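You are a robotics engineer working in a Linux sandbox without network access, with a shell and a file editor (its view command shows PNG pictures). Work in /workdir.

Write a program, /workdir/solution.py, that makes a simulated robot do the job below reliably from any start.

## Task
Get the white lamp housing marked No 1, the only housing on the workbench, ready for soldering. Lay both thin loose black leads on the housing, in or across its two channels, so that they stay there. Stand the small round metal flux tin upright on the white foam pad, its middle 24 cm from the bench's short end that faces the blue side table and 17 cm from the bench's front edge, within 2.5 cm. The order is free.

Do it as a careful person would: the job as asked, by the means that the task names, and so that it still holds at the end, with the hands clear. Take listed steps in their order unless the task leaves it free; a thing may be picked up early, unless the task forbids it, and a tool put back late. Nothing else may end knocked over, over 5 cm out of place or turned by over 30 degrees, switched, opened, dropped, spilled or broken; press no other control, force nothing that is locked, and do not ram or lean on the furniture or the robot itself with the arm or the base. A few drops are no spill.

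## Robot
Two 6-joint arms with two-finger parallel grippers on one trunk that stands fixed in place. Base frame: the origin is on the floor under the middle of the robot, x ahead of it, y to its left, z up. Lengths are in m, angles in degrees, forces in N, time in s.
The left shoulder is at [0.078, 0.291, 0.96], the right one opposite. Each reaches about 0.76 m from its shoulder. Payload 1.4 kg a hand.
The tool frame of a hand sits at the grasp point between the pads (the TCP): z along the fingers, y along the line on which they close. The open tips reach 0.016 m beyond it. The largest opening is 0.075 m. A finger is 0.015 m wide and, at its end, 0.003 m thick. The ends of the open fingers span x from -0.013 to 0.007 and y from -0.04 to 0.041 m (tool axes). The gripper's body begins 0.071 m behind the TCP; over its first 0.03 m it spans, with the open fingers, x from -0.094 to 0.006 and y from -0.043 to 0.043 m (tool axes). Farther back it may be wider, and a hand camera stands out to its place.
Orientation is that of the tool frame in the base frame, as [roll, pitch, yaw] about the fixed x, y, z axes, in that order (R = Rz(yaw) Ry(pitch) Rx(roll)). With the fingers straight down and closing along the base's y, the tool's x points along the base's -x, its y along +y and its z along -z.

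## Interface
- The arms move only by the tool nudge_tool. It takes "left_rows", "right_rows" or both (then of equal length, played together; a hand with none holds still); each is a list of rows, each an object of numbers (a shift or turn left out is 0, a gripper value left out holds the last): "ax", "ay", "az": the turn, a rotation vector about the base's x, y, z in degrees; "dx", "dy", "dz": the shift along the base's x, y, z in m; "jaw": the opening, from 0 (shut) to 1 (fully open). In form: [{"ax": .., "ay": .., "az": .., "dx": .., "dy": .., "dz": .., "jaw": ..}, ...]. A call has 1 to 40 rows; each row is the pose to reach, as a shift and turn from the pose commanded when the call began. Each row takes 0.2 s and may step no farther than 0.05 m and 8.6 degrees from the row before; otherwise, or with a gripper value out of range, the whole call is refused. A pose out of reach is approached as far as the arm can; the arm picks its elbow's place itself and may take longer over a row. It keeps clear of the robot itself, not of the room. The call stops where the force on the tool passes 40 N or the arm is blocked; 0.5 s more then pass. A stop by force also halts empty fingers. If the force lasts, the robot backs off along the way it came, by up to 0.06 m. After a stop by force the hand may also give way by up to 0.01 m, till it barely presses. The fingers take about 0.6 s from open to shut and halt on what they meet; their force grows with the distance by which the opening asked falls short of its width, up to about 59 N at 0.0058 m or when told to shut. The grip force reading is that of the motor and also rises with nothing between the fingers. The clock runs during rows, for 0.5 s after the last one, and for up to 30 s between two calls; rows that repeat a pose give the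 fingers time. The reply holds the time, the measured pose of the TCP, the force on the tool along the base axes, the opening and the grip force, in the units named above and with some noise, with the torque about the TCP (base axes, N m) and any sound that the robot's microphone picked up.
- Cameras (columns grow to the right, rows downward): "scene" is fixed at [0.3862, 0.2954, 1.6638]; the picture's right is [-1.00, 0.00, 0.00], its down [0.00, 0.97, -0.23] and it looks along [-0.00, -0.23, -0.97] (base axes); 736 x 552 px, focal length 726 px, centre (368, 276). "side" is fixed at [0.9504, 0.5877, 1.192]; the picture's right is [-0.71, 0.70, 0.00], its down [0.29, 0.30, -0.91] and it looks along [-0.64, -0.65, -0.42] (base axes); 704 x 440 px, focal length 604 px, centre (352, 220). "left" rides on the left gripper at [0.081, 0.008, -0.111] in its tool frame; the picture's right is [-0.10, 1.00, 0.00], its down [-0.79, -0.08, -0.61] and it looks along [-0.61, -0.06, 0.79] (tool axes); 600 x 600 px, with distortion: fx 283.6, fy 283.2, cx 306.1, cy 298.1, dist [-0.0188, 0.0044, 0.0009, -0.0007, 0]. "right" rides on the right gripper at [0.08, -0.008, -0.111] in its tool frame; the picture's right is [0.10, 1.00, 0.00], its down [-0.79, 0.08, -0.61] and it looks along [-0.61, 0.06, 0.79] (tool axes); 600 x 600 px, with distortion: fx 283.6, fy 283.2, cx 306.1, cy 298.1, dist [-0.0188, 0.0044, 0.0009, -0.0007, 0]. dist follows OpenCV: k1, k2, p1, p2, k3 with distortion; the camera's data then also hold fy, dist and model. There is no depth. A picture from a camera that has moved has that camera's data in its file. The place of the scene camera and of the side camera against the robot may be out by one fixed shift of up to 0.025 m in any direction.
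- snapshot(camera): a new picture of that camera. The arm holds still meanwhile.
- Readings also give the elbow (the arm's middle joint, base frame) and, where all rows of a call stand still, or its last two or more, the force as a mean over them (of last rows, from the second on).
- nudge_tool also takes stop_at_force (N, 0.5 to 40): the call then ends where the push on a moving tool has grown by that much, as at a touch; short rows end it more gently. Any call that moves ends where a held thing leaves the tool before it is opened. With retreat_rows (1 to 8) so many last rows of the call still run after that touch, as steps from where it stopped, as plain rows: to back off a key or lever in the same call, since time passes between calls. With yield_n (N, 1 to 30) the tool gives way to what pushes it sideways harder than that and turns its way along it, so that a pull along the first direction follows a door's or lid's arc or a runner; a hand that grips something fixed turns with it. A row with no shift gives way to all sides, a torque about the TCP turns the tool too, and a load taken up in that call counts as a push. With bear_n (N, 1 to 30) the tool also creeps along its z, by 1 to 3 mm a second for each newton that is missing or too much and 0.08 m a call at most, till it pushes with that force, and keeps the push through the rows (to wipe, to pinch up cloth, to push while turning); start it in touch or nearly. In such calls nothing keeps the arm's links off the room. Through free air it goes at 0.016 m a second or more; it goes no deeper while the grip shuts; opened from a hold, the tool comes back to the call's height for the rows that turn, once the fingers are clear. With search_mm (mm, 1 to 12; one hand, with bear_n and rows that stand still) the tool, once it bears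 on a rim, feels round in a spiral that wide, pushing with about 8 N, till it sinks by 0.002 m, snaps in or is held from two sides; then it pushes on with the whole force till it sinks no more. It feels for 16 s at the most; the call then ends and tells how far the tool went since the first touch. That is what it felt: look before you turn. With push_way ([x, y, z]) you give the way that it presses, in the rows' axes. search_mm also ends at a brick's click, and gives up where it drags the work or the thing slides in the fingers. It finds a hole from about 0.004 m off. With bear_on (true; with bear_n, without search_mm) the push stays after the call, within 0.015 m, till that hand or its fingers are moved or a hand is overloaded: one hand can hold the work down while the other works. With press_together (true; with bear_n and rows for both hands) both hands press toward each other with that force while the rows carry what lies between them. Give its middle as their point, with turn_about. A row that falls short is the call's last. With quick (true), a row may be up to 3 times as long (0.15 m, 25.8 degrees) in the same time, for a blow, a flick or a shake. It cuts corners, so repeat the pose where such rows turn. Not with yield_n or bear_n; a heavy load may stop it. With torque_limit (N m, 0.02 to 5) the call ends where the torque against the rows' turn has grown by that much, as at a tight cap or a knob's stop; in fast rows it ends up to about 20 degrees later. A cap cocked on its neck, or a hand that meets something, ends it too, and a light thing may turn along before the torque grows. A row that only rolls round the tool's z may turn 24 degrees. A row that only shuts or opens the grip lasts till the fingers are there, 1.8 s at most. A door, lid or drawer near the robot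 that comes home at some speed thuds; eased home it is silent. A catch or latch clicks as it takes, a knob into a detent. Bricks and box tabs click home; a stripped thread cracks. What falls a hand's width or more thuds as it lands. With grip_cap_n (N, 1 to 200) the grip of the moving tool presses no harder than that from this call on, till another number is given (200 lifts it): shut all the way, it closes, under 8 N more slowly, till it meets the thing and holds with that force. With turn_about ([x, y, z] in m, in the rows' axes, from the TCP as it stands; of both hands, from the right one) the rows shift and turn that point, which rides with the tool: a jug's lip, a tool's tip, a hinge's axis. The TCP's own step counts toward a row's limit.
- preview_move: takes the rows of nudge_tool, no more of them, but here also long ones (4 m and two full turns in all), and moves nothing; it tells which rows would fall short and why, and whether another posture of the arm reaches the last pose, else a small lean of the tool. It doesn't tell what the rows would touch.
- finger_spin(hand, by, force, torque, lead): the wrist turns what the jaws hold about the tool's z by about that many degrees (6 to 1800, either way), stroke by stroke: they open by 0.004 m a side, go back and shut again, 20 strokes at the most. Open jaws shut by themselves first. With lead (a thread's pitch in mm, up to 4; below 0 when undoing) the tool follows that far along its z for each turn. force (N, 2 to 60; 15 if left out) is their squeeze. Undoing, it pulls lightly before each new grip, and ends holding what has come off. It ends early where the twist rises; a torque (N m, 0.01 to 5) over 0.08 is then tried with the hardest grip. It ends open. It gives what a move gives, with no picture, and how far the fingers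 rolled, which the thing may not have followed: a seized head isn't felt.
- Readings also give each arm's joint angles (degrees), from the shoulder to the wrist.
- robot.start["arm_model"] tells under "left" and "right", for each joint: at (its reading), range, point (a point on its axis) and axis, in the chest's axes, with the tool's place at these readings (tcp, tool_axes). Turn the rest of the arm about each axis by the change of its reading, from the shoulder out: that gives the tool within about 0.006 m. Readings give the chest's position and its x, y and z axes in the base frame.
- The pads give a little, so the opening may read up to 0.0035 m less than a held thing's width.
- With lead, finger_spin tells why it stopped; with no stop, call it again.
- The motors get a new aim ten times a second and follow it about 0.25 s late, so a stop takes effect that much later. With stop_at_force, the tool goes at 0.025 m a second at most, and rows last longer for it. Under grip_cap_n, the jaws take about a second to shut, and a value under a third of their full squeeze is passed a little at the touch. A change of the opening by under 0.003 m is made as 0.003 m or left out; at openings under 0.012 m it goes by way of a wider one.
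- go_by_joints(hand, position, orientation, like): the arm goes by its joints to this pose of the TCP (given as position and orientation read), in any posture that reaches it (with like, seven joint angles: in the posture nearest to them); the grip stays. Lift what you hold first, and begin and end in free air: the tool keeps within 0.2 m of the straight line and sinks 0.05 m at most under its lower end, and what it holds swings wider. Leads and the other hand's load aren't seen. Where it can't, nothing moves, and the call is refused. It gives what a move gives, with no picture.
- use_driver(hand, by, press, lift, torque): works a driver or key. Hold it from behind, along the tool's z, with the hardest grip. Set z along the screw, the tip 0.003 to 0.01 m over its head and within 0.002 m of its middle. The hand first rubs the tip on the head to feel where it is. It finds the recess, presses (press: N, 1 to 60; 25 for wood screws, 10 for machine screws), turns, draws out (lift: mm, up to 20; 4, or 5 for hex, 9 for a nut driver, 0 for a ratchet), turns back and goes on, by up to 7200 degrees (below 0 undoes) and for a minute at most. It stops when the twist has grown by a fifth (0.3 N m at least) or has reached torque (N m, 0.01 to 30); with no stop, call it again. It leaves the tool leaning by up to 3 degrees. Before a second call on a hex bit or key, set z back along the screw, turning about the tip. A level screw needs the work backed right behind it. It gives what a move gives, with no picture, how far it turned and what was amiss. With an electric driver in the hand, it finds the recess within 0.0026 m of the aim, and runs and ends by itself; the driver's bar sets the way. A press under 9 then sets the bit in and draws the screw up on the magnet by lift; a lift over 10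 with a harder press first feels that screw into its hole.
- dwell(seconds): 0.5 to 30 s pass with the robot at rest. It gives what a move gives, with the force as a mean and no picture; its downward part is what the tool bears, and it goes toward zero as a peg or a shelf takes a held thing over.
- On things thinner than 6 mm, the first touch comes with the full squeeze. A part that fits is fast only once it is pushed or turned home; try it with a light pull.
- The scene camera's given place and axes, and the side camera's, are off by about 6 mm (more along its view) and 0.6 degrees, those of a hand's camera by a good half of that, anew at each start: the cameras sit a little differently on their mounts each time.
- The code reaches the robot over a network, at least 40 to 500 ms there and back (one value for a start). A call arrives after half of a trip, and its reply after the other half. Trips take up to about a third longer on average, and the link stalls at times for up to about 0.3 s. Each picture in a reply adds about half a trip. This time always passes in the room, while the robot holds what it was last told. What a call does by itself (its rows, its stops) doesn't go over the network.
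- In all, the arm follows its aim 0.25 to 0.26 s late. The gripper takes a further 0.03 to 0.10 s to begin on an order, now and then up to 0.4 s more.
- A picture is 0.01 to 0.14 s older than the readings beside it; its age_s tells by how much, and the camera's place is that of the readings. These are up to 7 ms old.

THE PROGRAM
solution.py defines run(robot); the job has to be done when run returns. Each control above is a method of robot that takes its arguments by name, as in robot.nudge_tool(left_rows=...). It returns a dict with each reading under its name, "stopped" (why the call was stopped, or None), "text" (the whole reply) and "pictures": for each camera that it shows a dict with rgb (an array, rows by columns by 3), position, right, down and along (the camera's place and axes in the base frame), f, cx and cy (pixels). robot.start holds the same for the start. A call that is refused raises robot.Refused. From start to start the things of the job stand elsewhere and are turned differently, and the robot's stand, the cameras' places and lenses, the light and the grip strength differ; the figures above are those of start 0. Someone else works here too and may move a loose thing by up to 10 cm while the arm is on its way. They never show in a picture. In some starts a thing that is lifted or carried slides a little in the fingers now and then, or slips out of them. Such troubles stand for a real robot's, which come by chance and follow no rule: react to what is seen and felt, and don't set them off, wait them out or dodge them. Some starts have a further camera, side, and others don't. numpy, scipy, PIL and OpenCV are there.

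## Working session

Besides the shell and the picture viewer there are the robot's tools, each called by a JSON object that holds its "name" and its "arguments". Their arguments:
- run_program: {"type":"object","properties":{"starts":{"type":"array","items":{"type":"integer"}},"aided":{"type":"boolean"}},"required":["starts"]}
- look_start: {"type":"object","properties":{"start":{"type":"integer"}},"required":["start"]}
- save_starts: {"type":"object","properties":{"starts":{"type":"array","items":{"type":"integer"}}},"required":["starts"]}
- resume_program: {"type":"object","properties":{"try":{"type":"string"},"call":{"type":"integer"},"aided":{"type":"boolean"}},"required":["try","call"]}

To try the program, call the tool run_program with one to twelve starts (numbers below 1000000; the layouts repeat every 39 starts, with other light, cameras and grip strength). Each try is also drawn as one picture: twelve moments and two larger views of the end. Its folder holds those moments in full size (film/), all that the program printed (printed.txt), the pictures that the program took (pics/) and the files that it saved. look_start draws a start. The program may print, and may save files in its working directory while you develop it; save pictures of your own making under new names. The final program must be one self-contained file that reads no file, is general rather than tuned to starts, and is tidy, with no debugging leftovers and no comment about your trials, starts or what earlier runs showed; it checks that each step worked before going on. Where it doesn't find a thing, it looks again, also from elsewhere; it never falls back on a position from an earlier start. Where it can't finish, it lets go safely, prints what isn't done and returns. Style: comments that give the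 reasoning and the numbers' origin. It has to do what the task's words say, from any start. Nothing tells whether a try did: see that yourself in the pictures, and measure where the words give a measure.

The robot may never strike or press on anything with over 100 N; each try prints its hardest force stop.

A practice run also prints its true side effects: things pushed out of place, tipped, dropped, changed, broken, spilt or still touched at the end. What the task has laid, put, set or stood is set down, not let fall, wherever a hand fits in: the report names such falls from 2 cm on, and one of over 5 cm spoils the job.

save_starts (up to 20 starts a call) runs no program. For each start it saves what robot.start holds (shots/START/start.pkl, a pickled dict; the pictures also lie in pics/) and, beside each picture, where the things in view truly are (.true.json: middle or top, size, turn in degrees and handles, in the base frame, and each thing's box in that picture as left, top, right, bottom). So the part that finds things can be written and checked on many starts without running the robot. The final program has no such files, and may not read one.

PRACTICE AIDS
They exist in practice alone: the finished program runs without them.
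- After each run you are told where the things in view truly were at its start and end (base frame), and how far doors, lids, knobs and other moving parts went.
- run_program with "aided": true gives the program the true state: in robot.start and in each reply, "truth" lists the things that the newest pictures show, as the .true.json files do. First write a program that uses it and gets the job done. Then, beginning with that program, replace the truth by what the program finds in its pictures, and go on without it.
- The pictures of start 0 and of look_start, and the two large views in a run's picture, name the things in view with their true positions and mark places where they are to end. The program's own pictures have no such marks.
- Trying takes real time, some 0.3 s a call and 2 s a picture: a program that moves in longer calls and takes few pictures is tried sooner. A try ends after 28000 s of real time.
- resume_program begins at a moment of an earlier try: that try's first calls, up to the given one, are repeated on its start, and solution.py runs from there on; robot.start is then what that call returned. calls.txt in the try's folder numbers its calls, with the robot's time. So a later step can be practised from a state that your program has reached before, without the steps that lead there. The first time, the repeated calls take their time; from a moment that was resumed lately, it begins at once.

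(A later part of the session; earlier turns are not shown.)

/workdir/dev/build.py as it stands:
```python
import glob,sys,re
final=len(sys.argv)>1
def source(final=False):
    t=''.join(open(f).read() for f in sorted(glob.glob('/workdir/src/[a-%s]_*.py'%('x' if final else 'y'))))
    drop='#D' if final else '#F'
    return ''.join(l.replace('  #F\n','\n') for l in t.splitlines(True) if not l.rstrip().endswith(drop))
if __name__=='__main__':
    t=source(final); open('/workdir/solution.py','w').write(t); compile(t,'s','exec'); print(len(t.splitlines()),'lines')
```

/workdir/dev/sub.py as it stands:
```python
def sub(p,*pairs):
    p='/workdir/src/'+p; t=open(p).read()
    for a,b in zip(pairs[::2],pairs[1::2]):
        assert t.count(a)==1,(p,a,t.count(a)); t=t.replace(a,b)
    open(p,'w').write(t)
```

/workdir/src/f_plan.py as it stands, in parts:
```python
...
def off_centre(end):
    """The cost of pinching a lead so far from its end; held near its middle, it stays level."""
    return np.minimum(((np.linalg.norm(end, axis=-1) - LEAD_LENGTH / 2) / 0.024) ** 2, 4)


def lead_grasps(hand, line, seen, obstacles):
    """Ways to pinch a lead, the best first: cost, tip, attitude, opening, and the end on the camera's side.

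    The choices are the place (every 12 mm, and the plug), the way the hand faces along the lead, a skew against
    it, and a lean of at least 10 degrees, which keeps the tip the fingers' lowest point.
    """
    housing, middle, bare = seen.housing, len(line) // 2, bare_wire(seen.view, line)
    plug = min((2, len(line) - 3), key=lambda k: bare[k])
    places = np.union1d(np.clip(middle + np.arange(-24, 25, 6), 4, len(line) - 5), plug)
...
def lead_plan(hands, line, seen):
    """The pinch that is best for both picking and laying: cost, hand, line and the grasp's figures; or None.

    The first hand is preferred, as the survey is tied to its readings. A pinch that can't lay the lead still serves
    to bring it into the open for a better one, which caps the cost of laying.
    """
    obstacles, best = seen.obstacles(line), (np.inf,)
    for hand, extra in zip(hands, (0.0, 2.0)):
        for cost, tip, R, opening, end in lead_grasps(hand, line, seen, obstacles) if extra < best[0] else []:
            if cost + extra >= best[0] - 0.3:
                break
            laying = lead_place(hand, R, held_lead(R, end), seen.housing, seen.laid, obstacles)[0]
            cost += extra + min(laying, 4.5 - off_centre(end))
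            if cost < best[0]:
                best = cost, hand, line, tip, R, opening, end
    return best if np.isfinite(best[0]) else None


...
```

```bash
cd /workdir; cat src/g_job.py
```

```text
# ---------------------------------------------------------------------------------------------------------------------
# The job
# ---------------------------------------------------------------------------------------------------------------------

class Survey:
    """What is where on the bench, gathered from one view or more. Leads are laid (as the task asks) or loose."""

    def __init__(self, bench=None):
        self.bench = bench
        self.view = self.housing = self.stand = self.tin = None
        self.cable, self.loose, self.laid = np.zeros((0, 3)), [], []

    def missing(self):
        found = {"the bench's corner": self.bench, "the housing": self.housing, "the iron's stand": self.stand,
                 "the tin": self.tin, "a lead": True if len(self.loose + self.laid) >= 2 else None}
        return [name for name, thing in found.items() if thing is None]

    def read(self, view, before=None):
        """Look in this view for whatever is still missing; before is the survey from before any work."""
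        if self.housing is not None and not self.align(view):
            return
        self.view, self.bench = self.view or view, self.bench or find_bench(view)
        if self.housing is None:
            pose = find_housing(view)
            if pose is not None:
                self.housing = np.r_[raised(view, pose[:3], HOUSING_Z), pose[3:]]
        if self.stand is None and self.bench:
            self.stand = find_stand(view, self.bench)
        if not len(self.cable):
            cable = find_cable(view)
            self.cable = raised(view, cable, np.where(self.on_plate(cable, 0.02), PLATE_Z + 0.006, LEAD_Z))
        if self.tin is None:
            self.tin = find_tin(view, WORK_AREA, self.rim_height)
        if self.bench and self.housing is not None and len(self.loose + self.laid) < 2:
            self.read_leads(view, before)

    def align(self, view):
        """Move a further view's camera so that it shows the housing where the first view did."""
        pose = sight_housing(view, self.housing)
        if pose is not None:
            level = Rotation.from_euler("xy", pose[4:], degrees=True).as_matrix()
            view.position, view.axes = self.housing[:3] + (view.position - pose[:3]) @ level, view.axes @ level
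        return pose is not None

    def top_chart(self, view):
        return Chart(view, LAID_Z, [self.housing[:2] - 0.13, self.housing[:2] + 0.13])

    def leads_on_housing(self, view):
        """Dark lines that cross the housing at 35 degrees or more, which its own long edges don't.

        The search keeps inside the gaskets' short ends, and farther inside in a further view, which is slanted and
        shows the channels' end walls as lines. Over the dark channels a lead hardly stands out, so less cover is asked.
        """
        chart = self.top_chart(view)
        band = within(self.housing, np.array([GASKET[0] - (0.005 if view is self.view else 0.017), 0.09]), chart.xy)
        lines = find_leads(chart, dark_lines(chart) * band, dark_lines(chart, 0.25) * band,
                           self.housing[3] + np.arange(35, 146, 5), 0.6)
        return [line for line in lines if within(self.housing, FLANGE, line.mean(0), -0.012)]

    def leads_come_since(self, view, before):
        """Lines that the same camera didn't show before: a fallen lead stands out so even on a dark or busy ground."""
        if not (before and before.housing is not None and np.allclose(view.position, before.view.position)):
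            return []
        chart = Chart(view, LEAD_Z)
        fresh = new_lines(chart, Chart(before.view, LEAD_Z)) * on_bench(self.bench, chart.xy, -0.06)
        # Once the housing has shifted by about a millimetre (250 square mm of outline), its own edges are new lines.
        top = raised(view, at_height(chart.xy, LEAD_Z), HOUSING_Z)
        then, now = (within(pose, FLANGE, top, 0.004) for pose in (before.housing, self.housing))
        if (then != now).sum() > 250:
            fresh = np.where(then | now, fresh.clip(max=0.3), fresh)
        D('  moved', (then != now).sum())  #D
        return find_leads(chart, fresh, fresh, cover=0.6, shortest=0.05)

    def leads_on_pad(self, view):
        """Dark lines on the bench, but not those of the housing, the stand, the cardboard or the tools off the pad."""
        chart = Chart(view, LEAD_Z)
        solid = sum(view.outline(np.vstack([points for _, points in parts]))
                    for parts in (self.housing_parts(), self.stand_parts()[:-1]) if parts)
        clear = cv2.dilate(lookup(solid, view.project(at_height(chart.xy, LEAD_Z))), chart.disc(0.004)) == 0
        clear &= on_bench(self.bench, chart.xy, 0.012)  # inside the lip
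        tone = chart.tone(chart.matt)
        clear &= cv2.blur(tone[..., 0] - tone[..., 2], (25, 25)) < 0.42  # less brown than cardboard
        # The pad reaches some 22 cm from the tin's goal, and someone may move a lead 10 cm farther.
        clear &= np.linalg.norm(chart.xy - self.goal(), axis=-1) < 0.32
        return find_leads(chart, dark_lines(chart) * clear, dark_lines(chart, 0.25) * clear)

    def read_leads(self, view, before):
        """Gather the three searches; a line within 3 pixels of another for 40 % of its length is the same lead."""
        upper, leads = self.leads_on_housing(view), []
        lower = self.leads_come_since(view, before) + self.leads_on_pad(view)
        for line in upper + sorted(lower, key=len, reverse=True):
            pixels = view.project(line)
            if all(np.percentile(cKDTree(view.project(other)).query(pixels)[0], 40) > 3 for other in leads):
                leads.append(self.drape(view, line))
        laid = [line for line in leads if self.spans(line)]
        self.laid = max(self.laid, laid[:2], key=len)
        loose = max(self.loose, [line for line in leads if not self.spans(line)], key=len)
        self.loose = loose[:3] if len(self.laid) < 2 else []

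    def drape(self, view, line):
        """A traced line at its true heights: on the pad, the plate or the housing, or sloping down from that."""
        top = raised(view, line, LAID_Z)
        over, chart = within(self.housing, FLANGE, top, -0.002), self.top_chart(view)
        height = LEAD_Z + (PLATE_Z - PAD_Z) * self.on_plate(raised(view, line, PLATE_Z))
        if over.sum() > 2 and chart.at(dark_lines(chart, 0.25), top[None, over]).mean() > 0.4:
            height = np.maximum(height, LAID_Z - 0.5 * cKDTree(top[over]).query(top)[0])  # the housing's height in 0.1
        return raised(view, line, height)

    def spans(self, line):
        """Whether a lead reaches past the middles of both channels, with its own middle well on the housing."""
        across = (line - self.housing[:3]) @ heading(self.housing[3] + 90)
        crossing = line[np.abs(across).argmin()]
        short, long = sorted((-across.min(), across.max()))
        return short > 0.025 and long - short < 0.07 and within(self.housing, FLANGE, crossing, -0.014)

    def on_plate(self, xy, margin=0.0):
        return np.zeros(xy.shape[:-1], bool) if self.stand is None else within(self.stand, PLATE, xy, margin)

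    def rim_height(self, xy):
        return (PLATE_Z if self.on_plate(xy) else PAD_Z) + TIN_HEIGHT

    def goal(self):
        corner, inward, along = self.bench
        return corner + GOAL_FROM_FRONT * inward + GOAL_FROM_END * along

    def tin_stands(self):
        return bool(self.bench) and self.tin is not None and np.linalg.norm(self.tin[:2] - self.goal()) < GOAL_SLACK

    def housing_parts(self):
        body = box(np.r_[-FLANGE, BENCH_Z - HOUSING_Z], np.r_[FLANGE, 0.0], 0.006)
        return [] if self.housing is None else [(0.0, placed(body, self.housing[None])[0])]

    def stand_parts(self):
        parts = [(0.0, box(np.r_[-PLATE, BENCH_Z], np.r_[PLATE, PLATE_Z], 0.006))]
        parts += [(radius, polyline(rod)) for radius, rod in STAND_RODS]
        return [] if self.stand is None else [(radius, placed(points, self.stand[None])[0]) for radius, points in parts]

    def obstacles(self, but=None):
        """All that has been found, but for the thing that is to be moved."""
        parts = [(0.003, self.cable)] + self.housing_parts() + self.stand_parts()
        if self.tin is not None and self.tin is not but:
            parts.append((0.0, tin_points(self.tin)))
        return Obstacles(parts + [(0.004, line) for line in self.loose + self.laid if line is not but])

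    def snags(self, but):
        """Points of all that may lie over a lead on the bench: the cable, the flange and the other lead."""
        flange = placed(box(np.r_[-FLANGE - 0.005, 0.0], np.r_[FLANGE + 0.005, 0.0], 0.006), self.housing[None])[0]
        return np.vstack([self.cable, flange] + [line for line in self.loose + self.laid if line is not but])

    def spots(self):
        """Places on the pad round the tin's goal, at the height of its rim, the nearest first."""
        steps = np.arange(-0.15, 0.151, 0.03)
        grid = options(steps, steps, [0.0]).T
        spots = at_height(self.goal(), PAD_Z + TIN_HEIGHT) + grid[np.argsort(np.linalg.norm(grid, axis=1))]
        return spots[on_bench(self.bench, spots, 0.08)]  # half a lead from the edges


class Job:
    """The steps of the work. seen is the newest survey, first the first one, and shift the fixed cameras' error."""

    def __init__(self, robot):
        self.robot = robot
        self.hands = Hand(robot, "left"), Hand(robot, "right")
        self.shift = np.zeros(3)
        self.seen, self.first = Survey(), None

    def park(self):
        for hand in self.hands:
            if not hand.parked():
                travel(hand, hand.rest, self.seen.obstacles())

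    def fixed_view(self, camera):
        return View(self.robot.snapshot(camera=camera)["pictures"][camera], self.shift)

    def views(self):
        """The bench as the scene camera sees it, and then from elsewhere for as long as more is asked for."""
        self.park()
        if not D.blind:  #D
         yield self.fixed_view("scene")  #D
        yield self.fixed_view("scene")  #F
        if "side" in self.robot.start["pictures"]:
            yield self.fixed_view("side")
        # Each hand looks over its half from 20 cm above the bench, which clears all on it; shut fingers hide least.
        for hand, y in zip(self.hands, (0.17, -0.08)):
            for lean in (0.0, 25.0):
                go(hand, np.array([0.42, y, BENCH_Z + 0.20]), attitude(0.0, lean), self.seen.obstacles(), jaw=0.01)
                yield hand.view()
            self.park()
        if not D.blind:  #D
         yield self.fixed_view("scene")  #D
        yield self.fixed_view("scene")  #F

    def survey(self):
        """Find everything anew; only the bench is taken to have stayed where it was."""
        seen = Survey(self.seen.bench)
        for view in self.views():
            seen.read(view, self.first)
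            D('survey missing', seen.missing()) if seen.missing() else 0  #D
            if not seen.missing():
                break
        self.seen, self.first = seen, self.first or seen
        self.park()
        D('survey housing', seen.housing, 'tin', seen.tin, 'goal', seen.bench and seen.goal(), 'loose', [l.mean(0) for l in seen.loose], 'laid', [l.mean(0) for l in seen.laid])  #D

    def housing_offset(self, hand):
        """How far from its surveyed place a hand above the housing finds it, or None.

        The housing is level, so the tilt in which it appears is the hand's own, and is turned out about the tip.
        """
        pose = sight_housing(hand.view(), self.seen.housing)
        if pose is None:
            return None
        level = Rotation.from_euler("xy", pose[4:], degrees=True).as_matrix()
        return hand.tip + (pose[:3] - hand.tip) @ level - self.seen.housing[:3]

    def calibrate(self):
        """Tie each hand's camera to its fingers, and the scene camera, which may be 25 mm out, to the left arm."""
        shots = [(View(self.robot.start["pictures"][hand.name]), hand.tip, hand.R) for hand in self.hands]
        self.park()
        for hand, shot in zip(self.hands, shots):
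            hand.calibrate([shot, (hand.view(), hand.tip, hand.R)])
            D('mount', hand.name, hand.mount)  #D
        hand = self.hands[0]
        for _ in range(3):
            pose = find_housing(self.fixed_view("scene"))
            if pose is None:
                continue
            # The housing's size in the picture gives the camera's height; the hand's look at it gives the rest.
            self.shift[2] += HOUSING_Z - pose[2]
            self.seen.housing = np.r_[pose[:2], HOUSING_Z, pose[3:]]
            reach = pose[:2] - hand.chain.points[0, :2]
            lean = np.interp(np.linalg.norm(reach), [0.43, 0.60], [15, 40])  # farther out, leaning spares the elbow
            go(hand, at_height(pose, HOUSING_Z + 0.09), attitude(bearing(reach) + 20, lean), self.seen.obstacles(),
               jaw=0.01)
            offset = self.housing_offset(hand)
            self.park()
            # The offset is the cameras' only if nobody has moved the housing meanwhile.
            again = find_housing(self.fixed_view("scene"))
            if offset is not None and again is not None and np.linalg.norm((again - pose)[:2]) < 0.008:
                self.shift[:2] += offset[:2]
                hand.correct(0.7 * offset[2] * UP)  # a height from one picture is rough, so it isn't trusted in full
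                D('shift', self.shift, 'seen', offset + self.seen.housing[:3])  #D
                return

    def choose_lead(self):
        """The hand, lead and grasp to go on with. The lead nearer the housing goes first, to clear the other's way."""
        def doubt(line):
            """Of more lines than there are leads, the short ones and those pinched in vain are the likely fakes."""
            failures = sum(cKDTree(line).query(tip)[0] < 0.012 for hand in self.hands for tip, _ in hand.tried)
            return 0.025 * failures - np.linalg.norm(line[-1] - line[0])

        plans = filter(None, (lead_plan(self.hands, line, self.seen) for line in sorted(self.seen.loose, key=doubt)))
        best = min(itertools.islice(plans, 2 - len(self.seen.laid)), default=None,
                   key=lambda plan: plan[0] + 25 * np.linalg.norm(plan[3] - self.seen.housing[:3]))
        if best is None:
            raise Setback("no hand can get at a lead")
        D('lead plan', best[0], best[1].name, best[3], D.yl(best[4]), best[5])  #D
        return best[1:]

    def pick_lead(self, hand, line, tip, R, opening, end):
        """Pinch a lead, lift it above the housing's level and check where along it the fingers are."""
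        obstacles, surveyed = self.seen.obstacles(line), (line, tip)
        go(hand, tip + 0.065 * UP, R, obstacles, jaw=opening)
        # Two looks on the way down: a wide one that has to find the lead, and a close one that may refine it.
        top = placed(box(np.r_[-FLANGE, -0.002], np.r_[FLANGE, 0.0], 0.1), self.seen.housing[None])[0]
        for aside, lengthwise, height in ((0.04, 0.03, 0.024), (0.012, 0.01, 0.013)):
            view = hand.view()
            if line[:, 2].max() < HOUSING_Z:
                view.hidden += view.outline(top)  # its gaskets look like leads
            shift = track_lead(view, line, tip + (LEAD_Z - PAD_Z) * UP, aside, lengthwise)
            D.draw(view, 'trk')  #D
            if shift is not None:
                tip, line, top = tip + shift, line + shift, top + shift
            elif aside > 0.02:
                raise Setback("the lead isn't where it was")
            hand.move(tip + height * UP, R, pace=0.012)
        # The lead is thinner than the arm's error in height, so the fingertips go down till they meet the ground.
        hand.touch_down(tip[2] - 0.02)
        hand.pinch("a lead", held_lead(R, end), R)
        # Just off the pad, it slides out from under the cable without taking that along.
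        way = way_out(hand, *surveyed, R, self.seen)
        hand.move(hand.tip + 0.014 * UP, pace=0.01)
        if way.any():
            hand.move(hand.tip + way, pace=0.008)
        hand.move(at_height(hand.tip, max(hand.tip[2], HOUSING_Z + 0.04)))
        # Without a sight of its end, the planned hold is trusted only if the survey saw the whole lead.
        view = hand.view()
        found = held_end(view, hand.tip, end)
        D.draw(view, 'end')  #D
        D('  held end', 0 if found is None else np.linalg.norm(found - hand.tip), found is not None, 'planned', np.linalg.norm(end))  #D
        if found is not None:
            end = found - hand.tip
            hand.load = held_lead(R, end)
        elif abs(np.linalg.norm(line[-1] - line[0]) - LEAD_LENGTH) > 0.022:
            raise Setback("it isn't clear where the lead is held")
        if not 0.025 < np.linalg.norm(end) < 0.09:  # else the fingers would miss the housing's top
            raise Setback("the lead is held too near its end")

    def lay_lead(self):
        """Take one lead to the housing and let go of it once it rests there."""
        hand, line, tip, R, opening, end = self.choose_lead()
        hand.tried.append((tip, R))
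        self.pick_lead(hand, line, tip, R, opening, end)
        obstacles = self.seen.obstacles(line)
        cost, tip, R = lead_place(hand, R, hand.load, self.seen.housing, self.seen.laid, obstacles)
        D('place plan', cost, tip, D.yl(R))  #D
        if cost > 5 + 1.5 * len(hand.tried):  # a new pinch is better than a poor lay, but less so with each failure
            raise Setback("the lead can't be laid well as it is held")
        D.drop(hand, 'lead', tip + 0.04 * UP, R, obstacles)  #D
        go(hand, tip + 0.04 * UP, R, obstacles)
        offset = self.housing_offset(hand)
        D('  offset', offset)  #D
        if offset is None or np.linalg.norm(offset) > 0.025:  # more than an arm is out
            raise Setback("the housing isn't where it was")
        hand.move(tip + offset + 0.015 * UP, R, pace=0.012)
        if not hand.touch_down(tip[2] + offset[2] - 0.02):
            raise Setback("the lead didn't come to rest on the housing")
        hand.release(0.016)  # clear of this lead, and short of the other
        hand.tried.pop()

    def choose_pinch(self, obstacles):
        """Straight to the goal if a hand can; otherwise to a free spot at least 4 cm nearer, for the other hand."""
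        rim, goal = self.seen.tin, at_height(self.seen.goal(), PAD_Z + TIN_HEIGHT)
        spots = self.seen.spots()
        room = obstacles.tree.query(at_height(spots, PAD_Z + 0.01))[0] - TIN_RADIUS
        nearer = np.linalg.norm(spots - goal, axis=1) < np.linalg.norm(rim - goal) - 0.04
        for choices in ([goal], spots[nearer & (room > 0.025)]):
            plans = [(*tin_plan(hand, rim, choices, obstacles), hand) for hand in self.hands]
            best = min(plans, key=lambda plan: plan[0])
            if np.isfinite(best[0]):
                D('tin plan', best[0], best[5].name, best[1], D.yl(best[2]), best[3], D.yl(best[4]))  #D
                return best[1:]
        raise Setback("no hand can get at the tin")

    def move_tin(self):
        """Take the tin to its goal, or toward it, and let go of it once it stands."""
        rim = self.seen.tin
        obstacles = self.seen.obstacles(rim)
        side, R, spot, turned, hand = self.choose_pinch(obstacles)
        back, tip = -np.cross(R[:, 1], UP), wall_point(rim, R, side)
        hand.tried.append((tip, R))
        # The hand comes from above the stand's bracket and a little from behind, and looks at three heights. Each look
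        # narrows the search; one that is all but level with the rim shows too little to fit.
        go(hand, tip + 0.115 * UP + 0.02 * back, R, obstacles, jaw=PINCH_OPENING)
        pose = None
        for spread, standoff in ((0.012, 0.06 * UP + 0.01 * back), (0.005, 0.024 * UP), (0.003, 0.0)):
            view = hand.view()
            if pose is None:
                pose, value = sight_tin(view, rim)
            elif (eye := seen_from(view, pose))[2] > 0.1 * np.linalg.norm(eye):
                pose, value = fit_tin(view, pose, [spread] * 3 + [0, 3, 3])
            D('  tin fit', pose, value)  #D
            if value < 0.55 or np.linalg.norm(pose[:3] - rim) > 4 * spread:  # over half of its edges have to show
                raise Setback("the tin isn't where it was")
            rim, tip = pose[:3], placed(wall_point(np.zeros(3), R, side)[None], pose[None])[0, 0]
            hand.move(tip + standoff, R, pace=0.01)
        D('  at depth', hand.tip - tip)  #D
        D.peek(hand)  #D
        # The offset between this hand and the survey holds for the goal too.
        obstacles.shift = rim - self.seen.tin
        end = wall_point(spot + obstacles.shift, turned, side)
        hand.pinch("the tin's wall", (tin_points(rim) - tip) @ R, R)
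        # Up till it clears the cable, then back as well, out from under the bracket.
        hand.move(hand.tip + 0.018 * UP, pace=0.008)
        hand.move(hand.tip + 0.014 * UP + 0.018 * back, pace=0.008)
        D.peek(hand)  #D
        D.drop(hand, 'tin', end + 0.025 * UP, turned, obstacles)  #D
        go(hand, end + 0.025 * UP, turned, obstacles, in_lane=True)
        if not hand.touch_down(end[2] - 0.025):
            raise Setback("the tin didn't come to rest on the pad")
        hand.release(PINCH_OPENING)
        hand.tried.pop()

    def withdraw(self, hand):
        """Set down what the hand holds on a free part of the pad, or else where it is; let go and come up."""
        if hand.load is not None:
            obstacles = self.seen.obstacles()
            place = refuge(hand, self.seen.spots(), obstacles)
            if place:
                with contextlib.suppress(Setback):
                    go(hand, place[0] + 0.025 * UP, place[1], obstacles)
            with contextlib.suppress(Setback):
                hand.touch_down(PAD_Z - 0.02)
        if not hand.parked():
            hand.load = None
            for _ in range(2):
                with contextlib.suppress(Setback):
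                    hand.release(max(hand.opening, PINCH_OPENING))
                    return

    def attempt(self, step):
        """Run a step and tell whether it came to its end; after a setback the hands are left empty and clear."""
        try:
            step()
            return True
        except Setback as why:
            print("Setback:", why)
            D('SETBACK', why)  #D
            for hand in self.hands:
                self.withdraw(hand)
            return False

    def work(self):
        """Survey and move one thing, till a survey shows nothing more that can be done."""
        self.attempt(self.calibrate)
        # Two leads and the tin's two stages, with room for several setbacks each; None is a survey that broke off.
        tries = {self.lay_lead: 9, self.move_tin: 7, None: 3}
        while True:
            surveyed, seen = self.attempt(self.survey), self.seen
            if not surveyed:
                step = None
            elif seen.loose and tries[self.lay_lead]:
                step = self.lay_lead
            elif seen.stand is not None and seen.tin is not None and not seen.tin_stands():
                step = self.move_tin
            else:
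                break
            if not tries[step]:
                break
            tries[step] -= 1
            if step:
                self.attempt(step)
        self.attempt(self.park)
        self.report()

    def report(self):
        seen = self.seen
        undone = [f"{name} wasn't found" for name in seen.missing()]
        if len(seen.laid) < 2:
            undone.append(f"{len(seen.laid)} of the 2 leads are seen on the housing")
        if not seen.tin_stands():
            undone.append("the tin isn't seen at its place on the pad")
        if undone:
            print("Not done:", "; ".join(undone))
        else:
            print("Done: both leads lie on the housing and the tin stands at its place.")


def run(robot):
    robot = D.begin(robot)  #D
    Job(robot).work()
```

```bash
cd /workdir; cp -r src src_v7; cd dev; cat sub.py | head -30; cat replan.py; cat > /tmp/fix1.py <<'EOF'
from sub import sub
sub('f_plan.py', '''def lead_grasps(hand, line, seen, obstacles):''', '''def layable(end):
    """Whether a lead pinched so far from its end can be laid; otherwise the fingers would miss the housing's top."""
    return 0.025 < np.linalg.norm(end) < 0.09


def lead_grasps(hand, line, seen, obstacles):''')
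sub('f_plan.py', '''            cost += extra + min(laying, 4.5 - off_centre(end))
''', '''            cost += extra + min(laying if layable(end) else np.inf, 4.5 - off_centre(end))
''')
sub('g_job.py', '''        if not 0.025 < np.linalg.norm(end) < 0.09:  # else the fingers would miss the housing's top
''', '''        if not layable(end):
''')
EOF
python3 replan.py 029_start324:0,1 2>&1 | tail -12
```

```text
def sub(p,*pairs):
    p='/workdir/src/'+p; t=open(p).read()
    for a,b in zip(pairs[::2],pairs[1::2]):
        assert t.count(a)==1,(p,a,t.count(a)); t=t.replace(a,b)
    open(p,'w').write(t)
# usage: replan.py RUN:k,k RUN:k ... : redo survey k of a run, plan the next lead and draw pinch and way out
from replay import *
ims=[]
for a in sys.argv[1:]:
    pat,ks=a.split(':')
    for d in sorted(glob.glob('/workdir/runs/'+pat)):
        run=d.split('/')[-1]
        L=open(d+'/log.txt').read().splitlines(); sh=vec([l for l in L if l.startswith('shift')][0])
        gs=[g for n,cam,g,h,l in shots(run) if cam=='scene'][2:]
        r=FakeRobot(); r.start=calls(run)[0][2]; job=S.Job(r)
        first=S.Survey(); first.read(S.View(gs[0](),sh))
        for k in map(int,ks.split(',')):
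            v=S.View(gs[k](),sh); s=first
            if k: s=S.Survey(first.bench); s.read(v,first)
            job.seen=s; got=[]; S.Debug.__call__=lambda self,*a: got.append(a)
            t0=time.time()
            try: hand,line,tip,R,op,end=job.choose_lead()
            except S.Setback as e: print(run,k,e); continue
            cost=[g for g in got if g[0]=='lead plan'][0][1]
            hand.load=S.held_lead(R,end); way=S.way_out(hand,line,tip,R,s)
            print(run,k,f'{len(s.laid)}+{len(s.loose)}',[round(1000*(l[:,2].max()-.766)) for l in s.loose],hand.name,'cost %.1f'%cost,S.D.yl(R),'end %.0f'%(1000*np.linalg.norm(end)),'op %.0f'%(1000*op),'way',[(round(1000*np.linalg.norm(g[1])),int(g[2]),round(float(g[3]),1)) for g in got if g[0]=='  way out'],'%.0fs'%(time.time()-t0),flush=True)
            im=cv2.resize(g8(v.rgb,0.7),None,fx=2,fy=2,interpolation=cv2.INTER_CUBIC); P=lambda p:tuple(np.int32(2*v.project(p)+0.5))
            for p in line[::3]: cv2.circle(im,P(p),1,(255,0,0),-1)
            cv2.line(im,P(tip-op/2*R[:,1]),P(tip+op/2*R[:,1]),(0,0,255),2); cv2.line(im,P(tip),P(tip-0.04*S.heading(S.bearing(-R[:,0]+R[:,2]))),(0,160,255),1)
            if way.any():
                cv2.arrowedLine(im,P(tip),P(tip+way),(0,160,0),1)
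                for p in line[::3]: cv2.circle(im,P(p+way),1,(0,160,0),-1)
            c=np.int32(2*v.project((s.housing[:3]+2*tip)/3)); im=np.pad(im,((250,250),(250,250),(0,0)))
            cv2.putText(im,f'{run[9:]}:{k} {cost:.1f}',(c[0]+10,c[1]+25),0,0.7,(255,255,0),2)
            ims.append(Image.fromarray(im[c[1]:c[1]+500,c[0]:c[0]+500]))
if ims: mont(ims,min(4,len(ims)),'/workdir/view/a.png',w=400)
029_start324 0 0+2 [0, 0] left cost 1.1 (5, 24) end 94 op 26 way [(30, 0, 0.2)] 2s
029_start324 1 0+2 [0, 0] left cost 1.4 (-83, 10) end 94 op 26 way [(60, 165, 1.2)] 2s
```

```bash
cd /workdir/dev; cp /tmp/fix1.py ./_f.py; python3 _f.py; rm _f.py; cd ..; python3 dev/build.py; cd dev; python3 replan.py 029_start324:0,1 2>&1 | tail -12; grep -n "LEAD_LENGTH" ../src/a_base.py
```

```text
1634 lines
029_start324 0 0+2 [0, 0] left cost 1.5 (19, 24) end 58 op 26 way [(30, 0, 0.2)] 4s
029_start324 1 0+2 [0, 0] left cost 3.2 (93, 24) end 34 op 26 way [(70, 225, 2.9)] 10s
42:LEAD_LENGTH = 0.14  # the two are 0.135 and 0.15 long
```

```bash
cd /workdir/runs; ls | tail -40 | tr '\n' ' '; echo; grep -h "held end" 02[0-9]_*/log.txt | awk '{print $NF, $(NF-2), $(NF-3)}' | python3 -c "
import sys,collections
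d=collections.defaultdict(list)
for l in sys.stdin:
    p,f,m=l.split(); d[round(float(p)*1000)].append(round(float(m)*1000) if f in('True','1','1.0') else None)
for k in sorted(d): print(k,len(d[k]),d[k])
"; grep -h "held end" 029_*/log.txt
```

```text
024_start242 024_start243 024_start244 024_start245 024_start246 024_start247 025_start244 026_start217 026_start222 026_start223 026_start224 026_start241 026_start242 026_start244 026_start245 027_start312 027_start313 027_start314 027_start315 027_start316 027_start317 027_start318 027_start319 027_start320 027_start321 027_start322 027_start323 028_start324 028_start325 028_start326 028_start327 028_start328 028_start329 028_start330 028_start331 028_start332 028_start333 028_start334 028_start335 029_start324 
22 2 [None, None]
34 5 [28, 54, 30, None, 44]
46 5 [34, 82, None, 42, 40]
58 49 [58, 32, 40, 70, 54, 62, 46, 68, 63, 50, 56, 56, 72, 58, 70, None, 54, 50, 58, 58, 54, 48, 46, 46, 62, 54, 34, 60, None, 68, 48, 66, 50, 48, 62, 54, 66, 48, None, 44, 50, 64, 58, 54, 60, 44, 56, None, 64]
70 124 [66, 81, 66, None, 72, 65, 58, 80, 75, None, 60, 62, None, 68, 60, 72, 69, 74, 66, 68, 65, 70, 67, 70, 75, 78, 60, 62, 68, 66, 68, 52, 70, 66, 72, 58, 64, None, 54, None, 64, 62, 56, None, 71, 72, 68, 68, 74, 82, 68, 58, 62, 46, 64, 46, 74, 72, 70, 62, 62, 60, 66, 60, 64, 72, 63, 61, 68, None, 72, 68, 58, 72, 71, 72, 70, 73, 70, 50, None, 76, 60, 66, 72, 72, 63, None, 74, 71, 63, 72, None, 81, 66, 71, 64, 28, 74, 74, 65, 71, 65, 68, None, 68, 62, 78, 44, 66, 74, None, 66, 61, 68, 64, 58, 58, 70, 72, 66, 68, 72, 65]
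82 10 [85, None, None, None, None, 74, None, 72, None, 72]
94 4 [None, None, None, None]
106 3 [None, None, None]
118 3 [None, None, None]
136 1 [None]
  held end 0 False planned 0.094
  held end 0 False planned 0.094
  held end 0.0721 True planned 0.07
  held end 0.0652 True planned 0.07
```

```bash
cd /workdir; python3 dev/build.py final; md5sum solution.py; diff /tmp/final_028.py solution.py; cp solution.py /tmp/final_030.py; awk 'length>120' solution.py | wc -l; grep -n "open(\|#D\|#F\|D(\|D\.\|truth" solution.py | head
```

```text
1549 lines
69aed33902638b1b81256d0bcc684c45  solution.py
953a954,958
> def layable(end):
>     """Whether a lead pinched so far from its end can be laid; otherwise the fingers would miss the housing's top."""
>     return 0.025 < np.linalg.norm(end) < 0.09
> 
> 
1046c1051
<             cost += extra + min(laying, 4.5 - off_centre(end))
---
>             cost += extra + min(laying if layable(end) else np.inf, 4.5 - off_centre(end))
1410c1415
<         if not 0.025 < np.linalg.norm(end) < 0.09:  # else the fingers would miss the housing's top
---
>         if not layable(end):
0
311:        match = cv2.filter2D(tone, -1, kernel / np.abs(kernel).sum(), borderType=cv2.BORDER_CONSTANT)
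```

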